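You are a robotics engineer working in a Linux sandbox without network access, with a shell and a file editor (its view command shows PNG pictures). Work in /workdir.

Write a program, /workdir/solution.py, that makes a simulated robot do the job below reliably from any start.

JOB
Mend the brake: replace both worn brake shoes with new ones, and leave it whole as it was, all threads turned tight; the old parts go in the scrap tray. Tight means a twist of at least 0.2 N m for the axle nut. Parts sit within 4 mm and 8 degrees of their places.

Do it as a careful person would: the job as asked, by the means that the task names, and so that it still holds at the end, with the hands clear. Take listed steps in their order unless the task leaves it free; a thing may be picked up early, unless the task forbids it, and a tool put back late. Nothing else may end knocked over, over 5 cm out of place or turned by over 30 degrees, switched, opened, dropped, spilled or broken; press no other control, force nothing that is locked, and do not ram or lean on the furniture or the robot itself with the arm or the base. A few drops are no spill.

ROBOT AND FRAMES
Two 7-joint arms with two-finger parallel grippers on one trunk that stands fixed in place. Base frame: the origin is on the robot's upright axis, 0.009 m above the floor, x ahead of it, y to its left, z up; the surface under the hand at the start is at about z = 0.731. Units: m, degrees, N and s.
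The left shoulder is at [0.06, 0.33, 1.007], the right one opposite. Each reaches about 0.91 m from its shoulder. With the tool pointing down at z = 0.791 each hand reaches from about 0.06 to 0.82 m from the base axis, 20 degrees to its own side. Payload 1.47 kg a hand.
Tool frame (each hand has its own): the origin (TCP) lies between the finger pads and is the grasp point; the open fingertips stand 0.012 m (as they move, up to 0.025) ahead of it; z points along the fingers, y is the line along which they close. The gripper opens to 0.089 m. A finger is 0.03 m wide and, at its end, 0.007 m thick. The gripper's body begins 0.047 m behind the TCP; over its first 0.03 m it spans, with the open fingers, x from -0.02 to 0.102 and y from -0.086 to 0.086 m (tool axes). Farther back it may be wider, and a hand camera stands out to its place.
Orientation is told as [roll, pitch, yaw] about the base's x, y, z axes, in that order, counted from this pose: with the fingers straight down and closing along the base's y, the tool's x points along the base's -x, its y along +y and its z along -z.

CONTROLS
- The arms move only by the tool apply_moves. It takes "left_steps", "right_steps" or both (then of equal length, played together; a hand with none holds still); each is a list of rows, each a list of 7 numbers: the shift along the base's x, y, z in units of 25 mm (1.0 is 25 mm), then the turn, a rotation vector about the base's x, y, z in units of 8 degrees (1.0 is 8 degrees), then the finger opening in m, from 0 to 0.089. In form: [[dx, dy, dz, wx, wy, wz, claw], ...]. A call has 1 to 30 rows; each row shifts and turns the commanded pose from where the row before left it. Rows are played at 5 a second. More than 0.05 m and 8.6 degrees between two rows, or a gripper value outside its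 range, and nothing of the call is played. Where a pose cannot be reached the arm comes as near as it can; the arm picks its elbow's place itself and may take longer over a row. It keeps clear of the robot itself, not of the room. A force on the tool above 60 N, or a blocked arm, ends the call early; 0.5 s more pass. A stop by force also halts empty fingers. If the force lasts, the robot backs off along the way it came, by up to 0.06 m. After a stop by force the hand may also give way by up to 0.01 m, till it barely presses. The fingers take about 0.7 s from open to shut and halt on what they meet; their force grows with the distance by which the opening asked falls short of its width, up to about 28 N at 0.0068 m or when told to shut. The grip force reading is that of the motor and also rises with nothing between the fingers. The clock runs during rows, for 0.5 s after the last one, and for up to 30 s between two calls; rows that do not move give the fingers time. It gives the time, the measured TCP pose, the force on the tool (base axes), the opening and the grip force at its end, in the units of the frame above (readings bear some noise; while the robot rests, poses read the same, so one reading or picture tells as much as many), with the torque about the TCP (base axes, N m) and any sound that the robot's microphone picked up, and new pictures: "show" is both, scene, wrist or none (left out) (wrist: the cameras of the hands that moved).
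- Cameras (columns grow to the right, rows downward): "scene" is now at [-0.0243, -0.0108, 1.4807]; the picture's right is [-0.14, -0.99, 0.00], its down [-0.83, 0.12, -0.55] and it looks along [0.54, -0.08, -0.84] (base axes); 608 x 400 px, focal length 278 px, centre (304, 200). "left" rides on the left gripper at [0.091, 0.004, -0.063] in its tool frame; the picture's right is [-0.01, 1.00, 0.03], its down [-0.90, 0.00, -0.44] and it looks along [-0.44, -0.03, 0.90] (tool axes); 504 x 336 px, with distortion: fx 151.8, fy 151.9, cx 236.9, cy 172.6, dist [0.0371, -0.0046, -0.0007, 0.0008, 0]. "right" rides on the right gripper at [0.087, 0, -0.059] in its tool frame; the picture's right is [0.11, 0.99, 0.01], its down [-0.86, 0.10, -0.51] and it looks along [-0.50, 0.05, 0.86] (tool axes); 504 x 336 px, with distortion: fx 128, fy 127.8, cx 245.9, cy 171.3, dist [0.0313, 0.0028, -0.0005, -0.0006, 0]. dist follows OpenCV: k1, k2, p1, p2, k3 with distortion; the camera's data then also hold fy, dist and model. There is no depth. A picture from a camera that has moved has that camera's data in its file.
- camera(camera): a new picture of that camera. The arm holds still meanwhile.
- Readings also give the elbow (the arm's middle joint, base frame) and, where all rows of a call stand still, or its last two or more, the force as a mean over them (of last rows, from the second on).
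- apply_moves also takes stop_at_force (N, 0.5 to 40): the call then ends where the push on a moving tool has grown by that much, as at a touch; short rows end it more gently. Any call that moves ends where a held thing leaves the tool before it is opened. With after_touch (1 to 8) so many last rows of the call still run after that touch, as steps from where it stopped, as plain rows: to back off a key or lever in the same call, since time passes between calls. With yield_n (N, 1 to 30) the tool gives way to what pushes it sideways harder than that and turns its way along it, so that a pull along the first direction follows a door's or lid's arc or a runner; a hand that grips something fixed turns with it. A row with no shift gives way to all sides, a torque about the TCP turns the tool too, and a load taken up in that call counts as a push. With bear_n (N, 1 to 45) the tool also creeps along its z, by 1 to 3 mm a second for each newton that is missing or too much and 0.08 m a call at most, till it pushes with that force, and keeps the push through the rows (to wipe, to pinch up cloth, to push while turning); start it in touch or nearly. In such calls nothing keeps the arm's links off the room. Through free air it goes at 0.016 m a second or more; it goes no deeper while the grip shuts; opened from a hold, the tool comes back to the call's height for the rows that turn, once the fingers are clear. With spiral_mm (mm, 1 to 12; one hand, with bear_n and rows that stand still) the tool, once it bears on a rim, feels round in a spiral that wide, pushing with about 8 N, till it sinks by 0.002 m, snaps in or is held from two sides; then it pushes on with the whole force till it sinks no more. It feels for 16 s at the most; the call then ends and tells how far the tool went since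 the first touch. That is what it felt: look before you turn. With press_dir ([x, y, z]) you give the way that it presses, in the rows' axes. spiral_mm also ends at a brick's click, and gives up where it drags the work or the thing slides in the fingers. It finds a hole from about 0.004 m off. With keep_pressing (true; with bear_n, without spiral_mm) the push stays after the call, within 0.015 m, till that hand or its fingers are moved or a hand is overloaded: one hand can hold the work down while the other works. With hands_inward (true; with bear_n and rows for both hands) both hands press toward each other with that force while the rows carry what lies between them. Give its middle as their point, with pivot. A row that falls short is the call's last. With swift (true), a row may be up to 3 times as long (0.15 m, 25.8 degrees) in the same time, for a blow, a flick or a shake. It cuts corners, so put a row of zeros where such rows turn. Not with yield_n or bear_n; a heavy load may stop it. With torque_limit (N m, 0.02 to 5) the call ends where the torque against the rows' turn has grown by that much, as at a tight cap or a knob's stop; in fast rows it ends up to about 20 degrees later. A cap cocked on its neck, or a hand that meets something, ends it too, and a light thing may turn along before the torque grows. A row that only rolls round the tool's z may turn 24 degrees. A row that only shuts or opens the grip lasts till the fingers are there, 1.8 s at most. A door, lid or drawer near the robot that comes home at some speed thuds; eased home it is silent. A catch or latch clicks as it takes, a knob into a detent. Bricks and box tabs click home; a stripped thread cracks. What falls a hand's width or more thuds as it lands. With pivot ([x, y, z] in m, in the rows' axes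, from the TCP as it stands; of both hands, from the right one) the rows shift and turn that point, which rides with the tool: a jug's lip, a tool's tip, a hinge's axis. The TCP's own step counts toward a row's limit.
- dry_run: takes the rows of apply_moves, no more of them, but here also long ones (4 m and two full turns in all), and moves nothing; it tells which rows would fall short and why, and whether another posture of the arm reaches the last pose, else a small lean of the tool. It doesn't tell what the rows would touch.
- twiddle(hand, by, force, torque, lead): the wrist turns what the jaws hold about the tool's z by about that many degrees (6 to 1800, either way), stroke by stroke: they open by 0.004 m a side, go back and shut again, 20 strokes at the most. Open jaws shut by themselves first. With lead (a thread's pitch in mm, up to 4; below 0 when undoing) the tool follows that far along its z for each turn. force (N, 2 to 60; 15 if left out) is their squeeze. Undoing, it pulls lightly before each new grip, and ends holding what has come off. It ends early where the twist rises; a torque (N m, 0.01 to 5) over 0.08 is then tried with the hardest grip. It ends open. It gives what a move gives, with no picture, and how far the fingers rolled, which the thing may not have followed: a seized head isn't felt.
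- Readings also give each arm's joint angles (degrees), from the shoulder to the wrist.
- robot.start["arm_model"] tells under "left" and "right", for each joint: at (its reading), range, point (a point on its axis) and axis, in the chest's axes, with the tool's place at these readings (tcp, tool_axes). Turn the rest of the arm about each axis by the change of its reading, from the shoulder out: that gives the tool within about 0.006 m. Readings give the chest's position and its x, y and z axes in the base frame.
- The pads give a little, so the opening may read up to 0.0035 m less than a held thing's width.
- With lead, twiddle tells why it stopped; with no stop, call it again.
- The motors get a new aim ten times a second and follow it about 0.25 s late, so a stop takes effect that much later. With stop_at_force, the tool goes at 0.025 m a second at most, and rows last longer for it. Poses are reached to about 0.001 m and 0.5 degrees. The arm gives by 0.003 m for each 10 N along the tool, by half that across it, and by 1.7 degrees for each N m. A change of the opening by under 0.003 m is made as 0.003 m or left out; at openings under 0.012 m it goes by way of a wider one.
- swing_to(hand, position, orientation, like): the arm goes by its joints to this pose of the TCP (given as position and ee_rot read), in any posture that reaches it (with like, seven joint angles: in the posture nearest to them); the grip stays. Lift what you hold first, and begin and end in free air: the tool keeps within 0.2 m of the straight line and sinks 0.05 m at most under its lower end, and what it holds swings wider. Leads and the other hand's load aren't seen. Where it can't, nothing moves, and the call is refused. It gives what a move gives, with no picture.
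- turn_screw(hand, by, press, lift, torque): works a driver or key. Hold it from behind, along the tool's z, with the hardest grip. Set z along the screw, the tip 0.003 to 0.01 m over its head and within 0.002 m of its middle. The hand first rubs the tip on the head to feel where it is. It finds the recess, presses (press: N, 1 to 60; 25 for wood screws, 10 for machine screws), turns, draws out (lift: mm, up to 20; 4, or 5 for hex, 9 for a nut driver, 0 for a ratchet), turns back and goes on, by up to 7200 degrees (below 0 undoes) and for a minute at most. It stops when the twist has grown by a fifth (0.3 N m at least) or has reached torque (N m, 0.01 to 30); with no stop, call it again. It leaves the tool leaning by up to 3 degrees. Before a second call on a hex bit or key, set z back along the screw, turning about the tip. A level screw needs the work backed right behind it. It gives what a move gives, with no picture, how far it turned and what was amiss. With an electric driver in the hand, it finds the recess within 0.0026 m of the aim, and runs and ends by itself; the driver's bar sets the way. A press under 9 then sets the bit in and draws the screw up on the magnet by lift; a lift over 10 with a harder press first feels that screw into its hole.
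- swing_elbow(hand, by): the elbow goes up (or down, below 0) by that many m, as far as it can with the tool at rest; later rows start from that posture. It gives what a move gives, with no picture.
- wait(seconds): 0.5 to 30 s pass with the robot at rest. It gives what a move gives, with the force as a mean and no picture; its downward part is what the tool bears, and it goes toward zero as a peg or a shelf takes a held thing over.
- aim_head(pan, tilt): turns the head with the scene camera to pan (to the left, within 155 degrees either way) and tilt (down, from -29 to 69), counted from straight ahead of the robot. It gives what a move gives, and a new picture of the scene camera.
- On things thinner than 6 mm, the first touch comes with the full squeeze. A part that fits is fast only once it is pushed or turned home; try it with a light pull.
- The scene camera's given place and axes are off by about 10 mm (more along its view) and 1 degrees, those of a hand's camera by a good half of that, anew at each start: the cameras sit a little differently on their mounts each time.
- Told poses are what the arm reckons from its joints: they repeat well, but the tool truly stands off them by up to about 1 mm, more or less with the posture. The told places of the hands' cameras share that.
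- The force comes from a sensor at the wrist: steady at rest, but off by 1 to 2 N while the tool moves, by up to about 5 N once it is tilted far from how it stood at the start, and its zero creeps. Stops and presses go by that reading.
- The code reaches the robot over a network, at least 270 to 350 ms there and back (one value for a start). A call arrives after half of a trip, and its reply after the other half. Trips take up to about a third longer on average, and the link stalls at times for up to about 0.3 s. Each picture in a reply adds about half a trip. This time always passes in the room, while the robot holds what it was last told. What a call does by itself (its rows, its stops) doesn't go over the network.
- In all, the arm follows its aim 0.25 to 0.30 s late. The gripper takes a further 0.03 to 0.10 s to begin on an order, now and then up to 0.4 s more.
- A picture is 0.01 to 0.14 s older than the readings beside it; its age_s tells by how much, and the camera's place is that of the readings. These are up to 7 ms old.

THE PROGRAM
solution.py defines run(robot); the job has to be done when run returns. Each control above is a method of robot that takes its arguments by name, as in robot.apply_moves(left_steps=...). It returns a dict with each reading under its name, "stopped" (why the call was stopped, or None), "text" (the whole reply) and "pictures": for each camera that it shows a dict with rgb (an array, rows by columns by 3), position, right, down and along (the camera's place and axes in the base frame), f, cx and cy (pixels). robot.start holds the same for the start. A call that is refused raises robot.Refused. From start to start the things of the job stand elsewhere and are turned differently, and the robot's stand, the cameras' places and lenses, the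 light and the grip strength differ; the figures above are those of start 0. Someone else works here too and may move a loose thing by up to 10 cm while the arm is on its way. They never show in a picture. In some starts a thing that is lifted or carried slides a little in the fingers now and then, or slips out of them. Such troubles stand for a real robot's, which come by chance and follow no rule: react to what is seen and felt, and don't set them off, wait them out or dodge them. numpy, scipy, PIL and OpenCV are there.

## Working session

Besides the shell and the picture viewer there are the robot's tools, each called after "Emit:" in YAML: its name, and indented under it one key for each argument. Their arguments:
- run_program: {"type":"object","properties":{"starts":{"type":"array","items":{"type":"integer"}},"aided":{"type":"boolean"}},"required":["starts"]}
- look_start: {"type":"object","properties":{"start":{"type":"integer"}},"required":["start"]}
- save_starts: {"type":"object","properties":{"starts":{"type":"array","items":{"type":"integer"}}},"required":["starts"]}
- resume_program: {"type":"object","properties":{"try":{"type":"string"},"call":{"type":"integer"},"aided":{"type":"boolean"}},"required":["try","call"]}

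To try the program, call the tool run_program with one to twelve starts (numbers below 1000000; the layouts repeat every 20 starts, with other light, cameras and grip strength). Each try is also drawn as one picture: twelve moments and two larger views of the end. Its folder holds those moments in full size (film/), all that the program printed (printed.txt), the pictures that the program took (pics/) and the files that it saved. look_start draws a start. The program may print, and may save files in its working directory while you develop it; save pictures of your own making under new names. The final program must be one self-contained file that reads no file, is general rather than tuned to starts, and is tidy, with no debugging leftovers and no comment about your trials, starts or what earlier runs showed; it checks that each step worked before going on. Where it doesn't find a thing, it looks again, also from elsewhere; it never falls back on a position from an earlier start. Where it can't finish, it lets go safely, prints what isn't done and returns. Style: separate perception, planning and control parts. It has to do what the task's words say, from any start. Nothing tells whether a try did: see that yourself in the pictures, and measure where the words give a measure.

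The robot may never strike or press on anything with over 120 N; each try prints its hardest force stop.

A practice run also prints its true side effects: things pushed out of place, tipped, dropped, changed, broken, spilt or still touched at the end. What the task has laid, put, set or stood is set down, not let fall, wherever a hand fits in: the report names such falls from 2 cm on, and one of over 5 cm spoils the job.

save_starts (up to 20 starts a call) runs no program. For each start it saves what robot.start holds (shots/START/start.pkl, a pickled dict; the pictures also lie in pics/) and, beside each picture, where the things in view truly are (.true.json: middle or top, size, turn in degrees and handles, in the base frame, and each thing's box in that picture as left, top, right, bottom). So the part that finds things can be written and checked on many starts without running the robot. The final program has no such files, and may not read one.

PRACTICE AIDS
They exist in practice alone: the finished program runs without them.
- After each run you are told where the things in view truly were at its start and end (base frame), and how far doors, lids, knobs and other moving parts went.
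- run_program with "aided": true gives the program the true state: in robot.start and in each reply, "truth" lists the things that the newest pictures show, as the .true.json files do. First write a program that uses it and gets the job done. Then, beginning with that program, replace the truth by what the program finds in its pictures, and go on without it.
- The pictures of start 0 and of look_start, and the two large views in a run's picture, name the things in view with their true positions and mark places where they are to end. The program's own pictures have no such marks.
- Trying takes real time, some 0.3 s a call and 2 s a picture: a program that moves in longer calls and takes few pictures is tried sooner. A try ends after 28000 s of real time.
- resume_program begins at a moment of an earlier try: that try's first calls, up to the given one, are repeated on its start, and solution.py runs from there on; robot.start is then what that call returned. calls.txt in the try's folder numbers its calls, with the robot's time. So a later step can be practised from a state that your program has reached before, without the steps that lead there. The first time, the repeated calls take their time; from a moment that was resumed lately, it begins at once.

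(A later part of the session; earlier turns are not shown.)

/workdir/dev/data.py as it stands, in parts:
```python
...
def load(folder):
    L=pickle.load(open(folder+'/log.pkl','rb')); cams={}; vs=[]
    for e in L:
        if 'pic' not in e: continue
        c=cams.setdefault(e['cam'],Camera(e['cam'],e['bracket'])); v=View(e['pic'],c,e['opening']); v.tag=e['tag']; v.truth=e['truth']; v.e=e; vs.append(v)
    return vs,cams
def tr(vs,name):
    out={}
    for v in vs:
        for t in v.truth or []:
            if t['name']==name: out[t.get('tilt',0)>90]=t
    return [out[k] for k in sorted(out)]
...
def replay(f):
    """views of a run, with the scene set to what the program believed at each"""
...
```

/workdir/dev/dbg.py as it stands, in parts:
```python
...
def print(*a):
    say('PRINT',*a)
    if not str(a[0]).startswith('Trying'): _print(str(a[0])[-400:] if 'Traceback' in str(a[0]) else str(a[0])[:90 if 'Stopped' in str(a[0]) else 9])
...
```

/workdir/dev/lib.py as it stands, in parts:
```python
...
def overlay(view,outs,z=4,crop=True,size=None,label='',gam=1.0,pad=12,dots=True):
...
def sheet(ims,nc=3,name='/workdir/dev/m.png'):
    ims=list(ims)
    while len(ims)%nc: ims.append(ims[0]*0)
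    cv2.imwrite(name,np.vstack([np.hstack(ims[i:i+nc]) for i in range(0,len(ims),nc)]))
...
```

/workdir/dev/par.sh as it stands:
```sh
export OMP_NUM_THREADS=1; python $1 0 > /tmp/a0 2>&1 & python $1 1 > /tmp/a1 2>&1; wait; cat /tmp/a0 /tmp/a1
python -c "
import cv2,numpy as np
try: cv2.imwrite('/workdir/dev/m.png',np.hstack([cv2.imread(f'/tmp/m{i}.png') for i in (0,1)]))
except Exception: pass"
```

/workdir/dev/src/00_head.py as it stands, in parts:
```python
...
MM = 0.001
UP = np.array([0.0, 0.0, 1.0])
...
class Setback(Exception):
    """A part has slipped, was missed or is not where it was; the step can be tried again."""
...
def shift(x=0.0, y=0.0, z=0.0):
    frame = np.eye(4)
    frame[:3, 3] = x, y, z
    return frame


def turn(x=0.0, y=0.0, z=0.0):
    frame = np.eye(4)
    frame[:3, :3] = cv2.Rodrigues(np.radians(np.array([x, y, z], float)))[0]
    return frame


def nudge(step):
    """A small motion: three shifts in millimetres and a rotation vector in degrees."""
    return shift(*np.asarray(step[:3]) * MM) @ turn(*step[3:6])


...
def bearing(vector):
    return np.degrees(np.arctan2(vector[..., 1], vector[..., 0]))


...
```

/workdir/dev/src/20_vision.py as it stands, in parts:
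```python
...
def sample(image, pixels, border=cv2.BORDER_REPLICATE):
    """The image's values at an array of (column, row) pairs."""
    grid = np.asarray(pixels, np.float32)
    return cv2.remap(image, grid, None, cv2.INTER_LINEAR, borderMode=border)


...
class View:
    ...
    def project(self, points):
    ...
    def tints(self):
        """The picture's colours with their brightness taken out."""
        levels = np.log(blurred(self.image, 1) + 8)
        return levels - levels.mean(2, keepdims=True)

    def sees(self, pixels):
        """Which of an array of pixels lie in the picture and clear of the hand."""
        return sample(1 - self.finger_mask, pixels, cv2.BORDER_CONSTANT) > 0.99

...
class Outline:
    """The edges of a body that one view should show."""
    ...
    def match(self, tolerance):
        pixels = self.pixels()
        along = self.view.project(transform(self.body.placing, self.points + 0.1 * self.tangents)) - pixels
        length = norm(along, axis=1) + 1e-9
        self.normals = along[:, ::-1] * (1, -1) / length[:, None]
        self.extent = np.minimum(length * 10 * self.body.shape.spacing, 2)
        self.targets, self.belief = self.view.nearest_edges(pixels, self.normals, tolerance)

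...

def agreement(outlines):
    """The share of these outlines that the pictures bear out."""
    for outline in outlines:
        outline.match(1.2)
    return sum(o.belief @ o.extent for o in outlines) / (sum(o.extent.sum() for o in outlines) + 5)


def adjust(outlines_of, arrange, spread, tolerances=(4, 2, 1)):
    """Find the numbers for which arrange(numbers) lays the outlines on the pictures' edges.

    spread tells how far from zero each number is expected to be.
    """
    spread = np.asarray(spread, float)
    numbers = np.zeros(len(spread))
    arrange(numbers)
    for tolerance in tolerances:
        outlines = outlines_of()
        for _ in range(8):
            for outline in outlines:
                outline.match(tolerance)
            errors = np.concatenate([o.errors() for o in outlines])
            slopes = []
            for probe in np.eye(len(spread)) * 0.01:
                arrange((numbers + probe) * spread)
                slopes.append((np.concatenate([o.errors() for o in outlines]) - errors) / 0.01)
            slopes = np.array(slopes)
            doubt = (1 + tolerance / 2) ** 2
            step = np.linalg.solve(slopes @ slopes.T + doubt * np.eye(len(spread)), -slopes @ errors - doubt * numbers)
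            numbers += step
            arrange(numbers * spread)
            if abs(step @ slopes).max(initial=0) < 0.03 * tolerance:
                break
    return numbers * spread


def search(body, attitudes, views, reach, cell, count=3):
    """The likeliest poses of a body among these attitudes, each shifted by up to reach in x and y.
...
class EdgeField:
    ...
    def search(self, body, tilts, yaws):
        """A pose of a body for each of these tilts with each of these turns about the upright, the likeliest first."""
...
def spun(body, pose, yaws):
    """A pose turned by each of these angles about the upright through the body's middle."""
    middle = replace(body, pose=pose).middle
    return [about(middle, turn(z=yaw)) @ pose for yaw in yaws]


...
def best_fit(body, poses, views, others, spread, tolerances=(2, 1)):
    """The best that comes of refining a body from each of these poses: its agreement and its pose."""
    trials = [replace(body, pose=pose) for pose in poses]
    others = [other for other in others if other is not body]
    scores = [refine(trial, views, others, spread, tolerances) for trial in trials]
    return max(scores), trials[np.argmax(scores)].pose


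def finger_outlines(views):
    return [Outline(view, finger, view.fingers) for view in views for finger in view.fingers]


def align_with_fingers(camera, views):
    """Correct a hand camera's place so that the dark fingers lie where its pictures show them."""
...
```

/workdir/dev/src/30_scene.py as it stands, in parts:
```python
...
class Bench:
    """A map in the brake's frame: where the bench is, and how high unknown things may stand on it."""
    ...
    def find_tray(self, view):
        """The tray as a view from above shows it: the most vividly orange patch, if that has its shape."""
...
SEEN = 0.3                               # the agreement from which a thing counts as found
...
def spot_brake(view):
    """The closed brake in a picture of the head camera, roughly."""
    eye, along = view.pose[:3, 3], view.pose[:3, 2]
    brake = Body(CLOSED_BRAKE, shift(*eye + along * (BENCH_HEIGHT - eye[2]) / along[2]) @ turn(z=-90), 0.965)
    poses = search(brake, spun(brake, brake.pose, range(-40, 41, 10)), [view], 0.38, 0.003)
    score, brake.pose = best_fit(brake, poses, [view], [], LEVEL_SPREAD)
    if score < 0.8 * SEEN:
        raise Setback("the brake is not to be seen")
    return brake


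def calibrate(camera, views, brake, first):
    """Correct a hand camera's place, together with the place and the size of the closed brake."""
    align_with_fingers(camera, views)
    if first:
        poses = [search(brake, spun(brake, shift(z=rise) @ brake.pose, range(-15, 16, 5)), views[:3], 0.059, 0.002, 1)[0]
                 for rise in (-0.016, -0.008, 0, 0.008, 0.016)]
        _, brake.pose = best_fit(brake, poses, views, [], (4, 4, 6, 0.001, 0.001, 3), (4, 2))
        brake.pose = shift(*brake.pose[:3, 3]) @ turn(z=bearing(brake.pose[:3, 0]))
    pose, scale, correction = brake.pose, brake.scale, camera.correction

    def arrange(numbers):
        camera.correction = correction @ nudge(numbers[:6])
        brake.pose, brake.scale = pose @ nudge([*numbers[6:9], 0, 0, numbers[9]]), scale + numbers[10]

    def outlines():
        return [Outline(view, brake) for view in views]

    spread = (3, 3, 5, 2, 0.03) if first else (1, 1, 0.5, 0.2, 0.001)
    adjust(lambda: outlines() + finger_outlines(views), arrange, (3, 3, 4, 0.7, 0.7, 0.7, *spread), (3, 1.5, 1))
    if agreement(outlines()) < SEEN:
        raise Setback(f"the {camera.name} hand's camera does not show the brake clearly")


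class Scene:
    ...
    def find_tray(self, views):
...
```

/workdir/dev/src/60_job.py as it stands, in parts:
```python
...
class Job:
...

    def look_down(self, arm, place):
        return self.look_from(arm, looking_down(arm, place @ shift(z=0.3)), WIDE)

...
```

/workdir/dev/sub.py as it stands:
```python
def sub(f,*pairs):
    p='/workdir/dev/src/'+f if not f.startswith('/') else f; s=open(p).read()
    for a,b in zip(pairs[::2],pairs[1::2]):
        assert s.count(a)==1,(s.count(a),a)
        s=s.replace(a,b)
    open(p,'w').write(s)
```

```bash
cd /workdir/dev && python - <<'EOF'
from sub import sub
sub('30_scene.py','''def calibrate(camera, views, brake, first):
    """Correct a hand camera's place, together with the place and the size of the closed brake."""
    align_with_fingers(camera, views)
    if first:
        poses = [search(brake, spun(brake, shift(z=rise) @ brake.pose, range(-15, 16, 5)), views[:3], 0.059, 0.002, 1)[0]
                 for rise in (-0.016, -0.008, 0, 0.008, 0.016)]
        _, brake.pose = best_fit(brake, poses, views, [], (4, 4, 6, 0.001, 0.001, 3), (4, 2))
        brake.pose = shift(*brake.pose[:3, 3]) @ turn(z=bearing(brake.pose[:3, 0]))
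    pose, scale, correction = brake.pose, brake.scale, camera.correction

    def arrange(numbers):
        camera.correction = correction @ nudge(numbers[:6])
        brake.pose, brake.scale = pose @ nudge([*numbers[6:9], 0, 0, numbers[9]]), scale + numbers[10]

    def outlines():
        return [Outline(view, brake) for view in views]

    spread = (3, 3, 5, 2, 0.03) if first else (1, 1, 0.5, 0.2, 0.001)
    adjust(lambda: outlines() + finger_outlines(views), arrange, (3, 3, 4, 0.7, 0.7, 0.7, *spread), (3, 1.5, 1))
    if agreement(outlines()) < SEEN:
        raise Setback(f"the {camera.name} hand's camera does not show the brake clearly")
''','''def adjust_together(camera, views, brake, spread):
    """Correct a hand camera's place, together with the place, the turn and the size of the closed brake."""
    pose, scale, correction = brake.pose, brake.scale, camera.correction

    def arrange(numbers):
        camera.correction = correction @ nudge(numbers[:6])
        brake.pose, brake.scale = pose @ nudge([*numbers[6:9], 0, 0, numbers[9]]), scale + numbers[10]

    adjust(lambda: outlines(brake, views) + finger_outlines(views), arrange, (3, 3, 4, 0.7, 0.7, 0.7, *spread),
           (3, 1.5, 1))


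def calibrate(camera, views, brake, first):
    """Correct a hand camera's place by the closed brake; the first camera also measures the brake."""
    align_with_fingers(camera, views)
    spread = (3, 3, 5, 2, 0.03) if first else (1, 1, 0.5, 0.2, 0.001)
    if first:
        poses = [search(brake, [shift(z=rise * MM) @ brake.pose], views[:3], 0.059, 0.002, 1)[0]
                 for rise in range(-16, 17, 8)]
        _, pose = best_fit(brake, poses, views, [], (4, 4, 6, 0.001, 0.001, 3), (4, 2))
        brake.pose = shift(*pose[:3, 3]) @ turn(z=bearing(pose[:3, 0]))
        adjust_together(camera, views, brake, spread)
        turned = [replace(brake, pose=shift(*brake.pose[:3, 3]) @ turn(z=yaw - 90)) for yaw in range(-42, 43, 3)]
        brake.pose = max(turned, key=lambda trial: agreement(outlines(trial, views))).pose
    adjust_together(camera, views, brake, spread)
    if agreement(outlines(brake, views)) < 0.8 * SEEN:
        raise Setback(f"the {camera.name} hand's camera does not show the brake clearly")
''','range(-40, 41, 10)), [view], 0.38','range(-21, 22, 7)), [view], 0.38')
sub('20_vision.py','''def agreement(outlines):
    """The share of these outlines that the pictures bear out."""
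    for outline in outlines:
        outline.match(1.2)
    return sum(o.belief @ o.extent for o in outlines) / (sum(o.extent.sum() for o in outlines) + 5)
''','''def outlines(body, views, others=()):
    return [Outline(view, body, others) for view in views]


def agreement(expected):
    """The share of these outlines that the pictures bear out."""
    for outline in expected:
        outline.match(1.2)
    return sum(o.belief @ o.extent for o in expected) / (sum(o.extent.sum() for o in expected) + 5)
''','''        outlines = outlines_of()
        for _ in range(8):
            for outline in outlines:
                outline.match(tolerance)
            errors = np.concatenate([o.errors() for o in outlines])''','''        expected = outlines_of()
        for _ in range(8):
            for outline in expected:
                outline.match(tolerance)
            errors = np.concatenate([o.errors() for o in expected])''','''[o.errors() for o in outlines]) - errors)''','''[o.errors() for o in expected]) - errors)''',
'''    def outlines():
        return [Outline(view, body, others) for view in views]

    adjust(outlines, arrange, spread, tolerances)
    return agreement(outlines())''','''    adjust(lambda: outlines(body, views, others), arrange, spread, tolerances)
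    return agreement(outlines(body, views, others))''')
EOF
cat > v8.py <<'EOF'
from data import *
fs=sorted(glob.glob('/workdir/runs/02[68]_start*'))[int(sys.argv[1])::2]
for f in fs:
    allv,cams=load(f)
    L=pickle.load(open(f+'/log.pkl','rb'))[-1]
    t=time.time()
    b=spot_brake(allv[0]); y0=bearing(b.pose[:3,0])
    calibrate(allv[1].camera,allv[1:7],b,True); a1=agreement(outlines(b,allv[1:7]))
    calibrate(allv[7].camera,allv[7:13],b,False); a2=agreement(outlines(b,allv[7:13]))
    d=tr(allv[:13],'ribbed alloy drum')[0]
    print(f[-7:],'head yaw %.0f new %.1f old %.1f true %s'%(y0,bearing(b.pose[:3,0]),bearing(L['frame'][:3,0]),d.get('yaw')),'d',(b.pose-L['frame'])[:3,3]*1000,'%.3f %.3f'%(b.scale,L['scale']),'%.2f %.2f %.0fs'%(a1,a2,time.time()-t),(b.pose[:2,3]-d['centre'][:2])*1000)
EOF
bash par.sh v8.py; cat ../runs/028_start25/trace.txt | cut -c1-220 | tail -22
```

```text
_start0 head yaw -89 new -91.6 old -91.6 true -92.0 d [ 0.  0. -0.] 0.997 0.997 0.48 0.45 20s [-0.17  0.73]
start13 head yaw -83 new -82.0 old -82.2 true -82.0 d [ 0.   -0.   -0.02] 0.937 0.937 0.53 0.47 20s [ 0.11 -0.12]
start16 head yaw -75 new -75.8 old -75.8 true -75.0 d [-0.   -0.    0.02] 0.939 0.939 0.48 0.47 18s [-0.09  0.51]
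start18 head yaw -80 new -81.0 old -81.0 true -81.0 d [ 0.    0.   -0.01] 1.004 1.004 0.51 0.46 20s [ 0.9  -0.74]
_start3 head yaw -90 new -89.6 old -89.6 true -89.0 d [-0.  0. -0.] 0.976 0.976 0.49 0.53 19s [-0.04 -0.46]
_start7 head yaw -101 new -102.2 old -102.2 true -103.0 d [-0. -0. -0.] 0.984 0.984 0.55 0.57 20s [ 0.28 -0.32]
start10 head yaw -75 new -75.4 old -75.4 true -75.0 d [-0.  0. -0.] 0.982 0.982 0.58 0.57 19s [-0.33  0.47]
start21 head yaw -106 new -95.3 old -95.2 true -95.0 d [ 0.01 -0.01  0.03] 0.995 0.995 0.50 0.52 21s [-0.28 -0.14]
start23 head yaw -90 new -89.4 old -89.4 true -89.0 d [ 0. -0.  0.] 0.974 0.974 0.56 0.54 19s [-0.04 -0.47]
start25 head yaw -99 new -98.8 old -98.8 true -99.0 d [0. 0. 0.] 0.937 0.937 0.46 0.49 20s [-0.42  0.81]
start27 head yaw -102 new -102.5 old -102.5 true -103.0 d [ 0.  0. -0.] 0.984 0.984 0.50 0.56 19s [-1.09  0.63]
start32 head yaw -86 new -86.9 old -86.9 true -87.0 d [-0. -0.  0.] 0.959 0.959 0.53 0.50 20s [-0.43 -0.09]
start10 head yaw -75 new -75.3 old -75.3 true -75.0 d [-0. -0. -0.] 0.984 0.984 0.57 0.57 19s [-0.3   0.65]
start15 head yaw -81 new -79.1 old -79.1 true -79.0 d [-0.  0.  0.] 0.993 0.993 0.51 0.50 19s [-0.21 -0.84]
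start17 head yaw -81 new -81.2 old -81.2 true -81.0 d [-0. -0.  0.] 0.939 0.939 0.45 0.47 19s [-1.18  0.56]
start19 head yaw -85 new -86.2 old -86.2 true -86.0 d [ 0. -0.  0.] 0.949 0.949 0.50 0.55 19s [0.04 0.49]
_start5 head yaw -98 new -98.7 old -98.7 true -99.0 d [-0.  0.  0.] 0.939 0.939 0.52 0.46 20s [0.62 0.33]
_start8 head yaw -77 new -75.4 old -75.4 true -75.0 d [ 0.    0.   -0.01] 1.006 1.006 0.50 0.49 22s [-0.18  0.71]
start13 head yaw -83 new -82.0 old -82.2 true -82.0 d [0. 0. 0.] 0.937 0.937 0.53 0.47 19s [-0.02 -0.09]
start22 head yaw -88 new -90.0 old -90.0 true -90.0 d [-0. -0. -0.] 0.980 0.980 0.53 0.53 20s [0.1  0.84]
start24 head yaw -94 new -94.0 old -127.3 true -94.0 d [ 0.01 -0.01  0.02] 0.998 0.999 0.52 0.54 20s [-0.24  1.11]
start26 head yaw -77 new -78.7 old -78.7 true -79.0 d [ 0.  0. -0.] 0.967 0.967 0.58 0.56 19s [0.09 0.66]
start31 head yaw -103 new -101.9 old -101.9 true -102.0 d [ 0. -0. -0.] 0.995 0.995 0.53 0.50 20s [ 0.68 -0.22]
start34 head yaw -89 new -89.1 old -89.1 true -89.0 d [ 0.  0. -0.] 1.005 1.005 0.52 0.52 21s [-1.23  0.05]
[45 126s]    apply_moves l STOP touch [340.5 -94.7 758.6] [0.2, 0.0, 0.2] 0.0179 
[46 127s]    apply_moves l STOP touch [340.6 -94.8 758.6] [0.1, 0.1, 0.3] 0.0179 
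[53 149s]    apply_moves r STOP touch [340.5 -94.5 758.5] [-0.1, 0.0, 0.5] 0.0179 
[54 151s]    apply_moves r STOP touch [340.8 -94.4 758.5] [-0.1, 0.0, 0.5] 0.0179 
[54 151s] survey [479.6 -45.2 733.5] scale 0.937 trims [-0.7 -0.8] 13 (46.4s)
[54 151s] parking == drum left cost 0.4  [ 325.7 -254.   791.8] (0.6s)
[54 151s] parking == axle nut left cost 0.2  [330.5 -92.9 761.1] (1.2s)
[60 166s] missing GONE ['tray'] [('tray', 0.11), ('new le', 0.47)] (0.3s)
[60 166s] confirm axle nut True ag [0.47] moved [ 0.1 -0.2 -0. ] [ 0.  -0.  -0.4] err [-0.4  0.3 -0. ] yaw -63/-124.0 tilt 0/0 (0.1s)
[63 172s] SETBACK the scrap tray is not to be seen
[65 174s] SETBACK the scrap tray is not to be seen
[67 176s] SETBACK the scrap tray is not to be seen
[69 178s] SETBACK the scrap tray is not to be seen
[69 178s] PRINT Stopped: the scrap tray is not to be seen. Not done: take off the nut; take off the washer; take off the drum; take off the spring; scrap the left shoe; scrap the right shoe; fit the right shoe; fit the l
```

```bash
cd /workdir/dev && cat > v8.py <<'EOF'
from data import *
f='/workdir/runs/028_start25'
for sc,v in replay(f): pass
allv,cams=load(f)
L=pickle.load(open(f+'/log.pkl','rb'))
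for k,c in L[-1]['corr'].items(): cams[k].correction=c
print({t['name'] for v in allv for t in v.truth or []})
t=[t for v in allv for t in v.truth or [] if 'scrap' in t['name']]
print(t[0],t[-1]); print(sc.tray.pose[:3,3],bearing(sc.tray.pose[:3,0]),sc.tray.scale*(220,182,28))
ims=[]
for v in [allv[i] for i in (1,2,8,3,13,14,15,16,17)]:
    r=sc.bench.find_tray(v)
    ims.append(overlay(v,[Outline(v,sc.tray,sc.bodies)],crop=False,z=1.2,label=v.tag+' '+str(r and r.scale)))
sheet(ims,3)
EOF
python v8.py
```

```text
{'cylinder head', 'scrap tray', 'spark plug', 'cylinder barrel', 'ribbed alloy drum', 'axle washer', 'axle nut', 'dowel pin', 'new brake shoe', 'head washer', 'reed valve', 'brake leaflet', 'scrap'}
{'name': 'scrap', 'top': [0.498, 0.154, 0.737], 'size': [0.229, 0.188], 'yaw': -107.0} {'name': 'scrap tray', 'centre': [0.498, 0.154, 0.747], 'size': [0.236, 0.195, 0.026], 'yaw': -107.0, 'tilt': 0, 'foot_top_z': [0.734, 0.76]}
[0.49 0.15 0.73] 72.50245554313595 [238.74 192.    28.69]
```

View /workdir/dev/m.png

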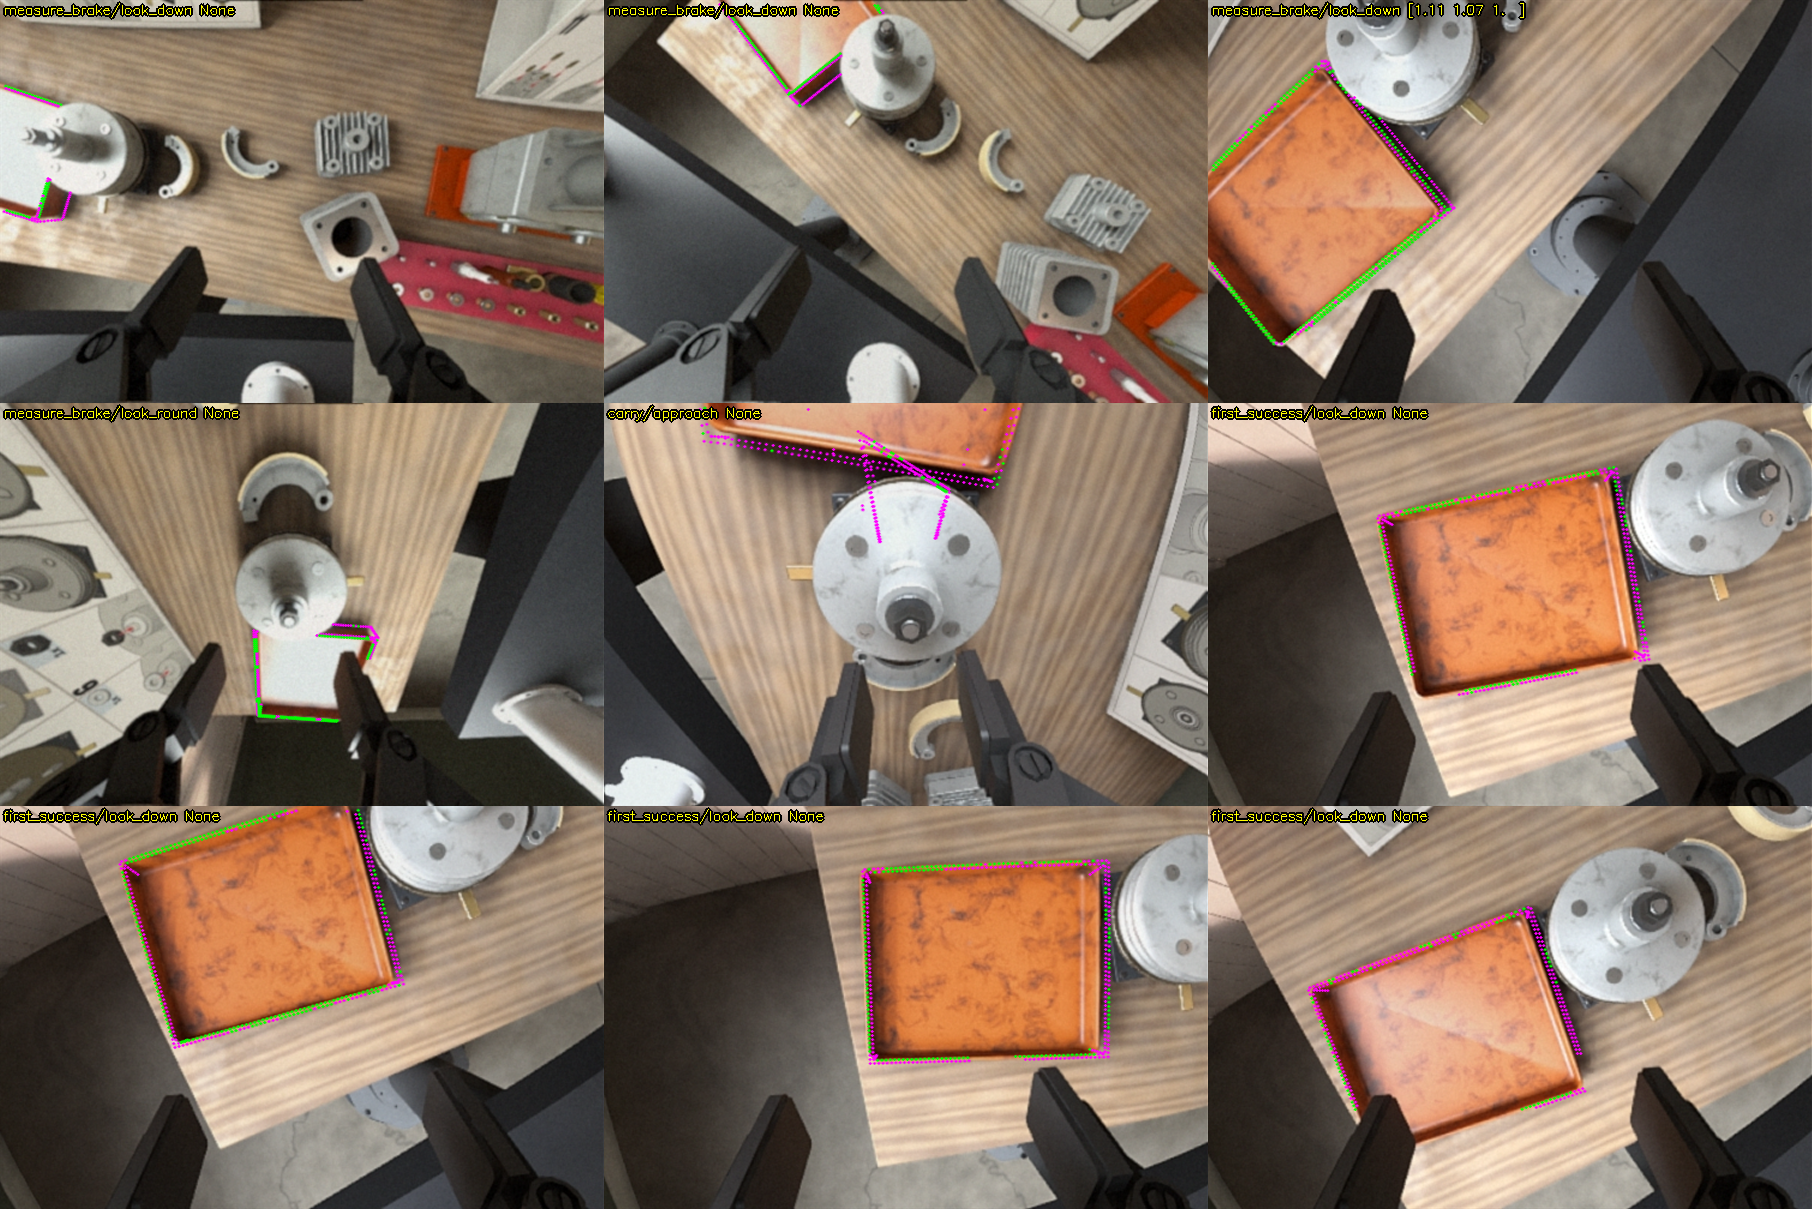

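```bash
cd /workdir/dev && cat > v8.py <<'EOF'
from data import *
ims=[]
for f in sorted(glob.glob('/workdir/runs/02[68]_start*')):
    allv,cams=load(f)
    L=pickle.load(open(f+'/log.pkl','rb'))
    for k,c in L[-1]['corr'].items(): cams[k].correction=c
    t=[t for v in allv for t in v.truth or [] if 'scrap tray' in t['name']][0]
    tray=[v.e['tray'] for v in allv if v.e.get('tray')][0]
    print(f[-7:],'size',t['size'],'fit',tray[1]*(220,182,28),'err',(tray[0][:2,3]-t['centre'][:2])*1000,[(np.round(v.focal[0]),np.round(v.lens[:2],3).tolist()) for v in (allv[1],allv[7])])
    B=Bench(L[-1]['frame'])
    vs=[v for v in allv if v.camera.name=='left' and 'look_down' in v.tag]
    for v in vs[:1]+(vs[2:6] if '25' in f[-2:] else []):
        pixels = v.project(B.ground + UP * 0.028); seen=v.sees(pixels)
        o=sample(v.tints[..., 0] - v.tints[..., 2], pixels) * seen
        ims.append(cv2.applyColorMap(np.clip(o*150,0,255).astype('u1'),cv2.COLORMAP_TURBO)[::-1,:260].copy()); cv2.putText(ims[-1],f[-2:],(3,20),0,0.7,(255,255,255),2)
sheet(ims,7)
EOF
python v8.py
```

```text
_start0 size [0.216, 0.181, 0.026] fit [213.87 179.68  26.33] err [ 0.25 -0.01] [(np.float64(152.0), [0.037, -0.005]), (np.float64(128.0), [0.031, 0.003])]
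start10 size [0.231, 0.18, 0.029] fit [230.46 179.57  28.3 ] err [-0.31 -0.29] [(np.float64(163.0), [-0.01, 0.006]), (np.float64(162.0), [0.049, -0.014])]
start13 size [0.215, 0.176, 0.027] fit [214.94 173.75  26.16] err [0.2  0.34] [(np.float64(136.0), [0.048, -0.0]), (np.float64(173.0), [-0.016, -0.002])]
start15 size [0.221, 0.17, 0.026] fit [224.46 166.41  28.87] err [-0.79 -4.41] [(np.float64(129.0), [0.046, 0.001]), (np.float64(170.0), [0.032, 0.019])]
start16 size [0.219, 0.183, 0.03] fit [216.64 183.87  29.66] err [-0.   -0.31] [(np.float64(167.0), [-0.003, -0.005]), (np.float64(127.0), [0.04, 0.002])]
start17 size [0.209, 0.184, 0.026] fit [207.15 185.35  26.06] err [ 0.32 -1.03] [(np.float64(156.0), [0.051, -0.006]), (np.float64(140.0), [0.004, 0.001])]
start18 size [0.219, 0.188, 0.029] fit [218.4  186.16  27.24] err [0.75 0.79] [(np.float64(143.0), [0.044, 0.0]), (np.float64(159.0), [-0.022, -0.001])]
start19 size [0.204, 0.176, 0.029] fit [201.2  175.78  28.21] err [ 0.41 -0.46] [(np.float64(165.0), [0.011, 0.001]), (np.float64(143.0), [-0.007, 0.006])]
_start3 size [0.216, 0.193, 0.027] fit [220.73 189.16  29.83] err [ 1.27 -6.3 ] [(np.float64(174.0), [0.012, -0.011]), (np.float64(163.0), [0.027, -0.011])]
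_start5 size [0.236, 0.195, 0.026] fit [233.63 192.28  26.52] err [ 0.35 -1.14] [(np.float64(140.0), [-0.013, 0.01]), (np.float64(151.0), [0.056, -0.013])]
_start7 size [0.208, 0.182, 0.03] fit [235.92 181.83  27.82] err [  1.15 -13.38] [(np.float64(145.0), [0.03, -0.004]), (np.float64(186.0), [0.003, -0.01])]
_start8 size [0.208, 0.181, 0.027] fit [207.77 180.77  26.33] err [0.19 0.48] [(np.float64(178.0), [0.018, -0.012]), (np.float64(153.0), [-0.023, 0.008])]
start10 size [0.231, 0.18, 0.029] fit [230.75 179.64  27.91] err [-0.3 -0.2] [(np.float64(163.0), [-0.01, 0.006]), (np.float64(162.0), [0.049, -0.014])]
start13 size [0.215, 0.176, 0.027] fit [215.   173.38  26.07] err [0.16 0.19] [(np.float64(136.0), [0.048, -0.0]), (np.float64(173.0), [-0.016, -0.002])]
start21 size [0.215, 0.185, 0.03] fit [214.63 184.89  27.99] err [-0.27 -0.6 ] [(np.float64(153.0), [-0.008, 0.002]), (np.float64(147.0), [0.042, -0.009])]
start22 size [0.237, 0.19, 0.027] fit [237.32 186.45  26.02] err [1.9  0.62] [(np.float64(165.0), [0.004, -0.005]), (np.float64(152.0), [0.017, -0.005])]
start23 size [0.216, 0.193, 0.027] fit [215.63 193.01  26.31] err [ 1.19 -0.68] [(np.float64(146.0), [0.026, -0.008]), (np.float64(149.0), [0.052, -0.01])]
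start24 size [0.232, 0.18, 0.03] fit [244.69 180.45  28.92] err [ 0.16 -5.88] [(np.float64(156.0), [0.035, -0.01]), (np.float64(160.0), [-0.006, 0.014])]
start25 size [0.236, 0.195, 0.026] fit [238.74 192.    28.69] err [-3.07 -3.72] [(np.float64(141.0), [-0.016, 0.008]), (np.float64(226.0), [0.008, -0.026])]
start26 size [0.228, 0.168, 0.027] fit [228.15 168.15  26.75] err [-0.27  0.43] [(np.float64(159.0), [-0.001, 0.011]), (np.float64(146.0), [0.056, 0.001])]
start27 size [0.208, 0.182, 0.03] fit [208.61 181.82  28.06] err [ 0.7  -0.55] [(np.float64(131.0), [-0.003, 0.002]), (np.float64(186.0), [0.056, -0.024])]
start31 size [0.23, 0.191, 0.028] fit [228.69 187.29  27.17] err [0.99 0.  ] [(np.float64(138.0), [0.001, 0.001]), (np.float64(142.0), [0.015, -0.004])]
start32 size [0.234, 0.169, 0.03] fit [234.6  169.98  27.79] err [0.34 1.13] [(np.float64(126.0), [0.049, -0.004]), (np.float64(189.0), [0.024, -0.016])]
start34 size [0.212, 0.174, 0.028] fit [212.51 174.22  26.7 ] err [-0.26  0.53] [(np.float64(147.0), [0.05, -0.011]), (np.float64(156.0), [-0.003, 0.007])]
```

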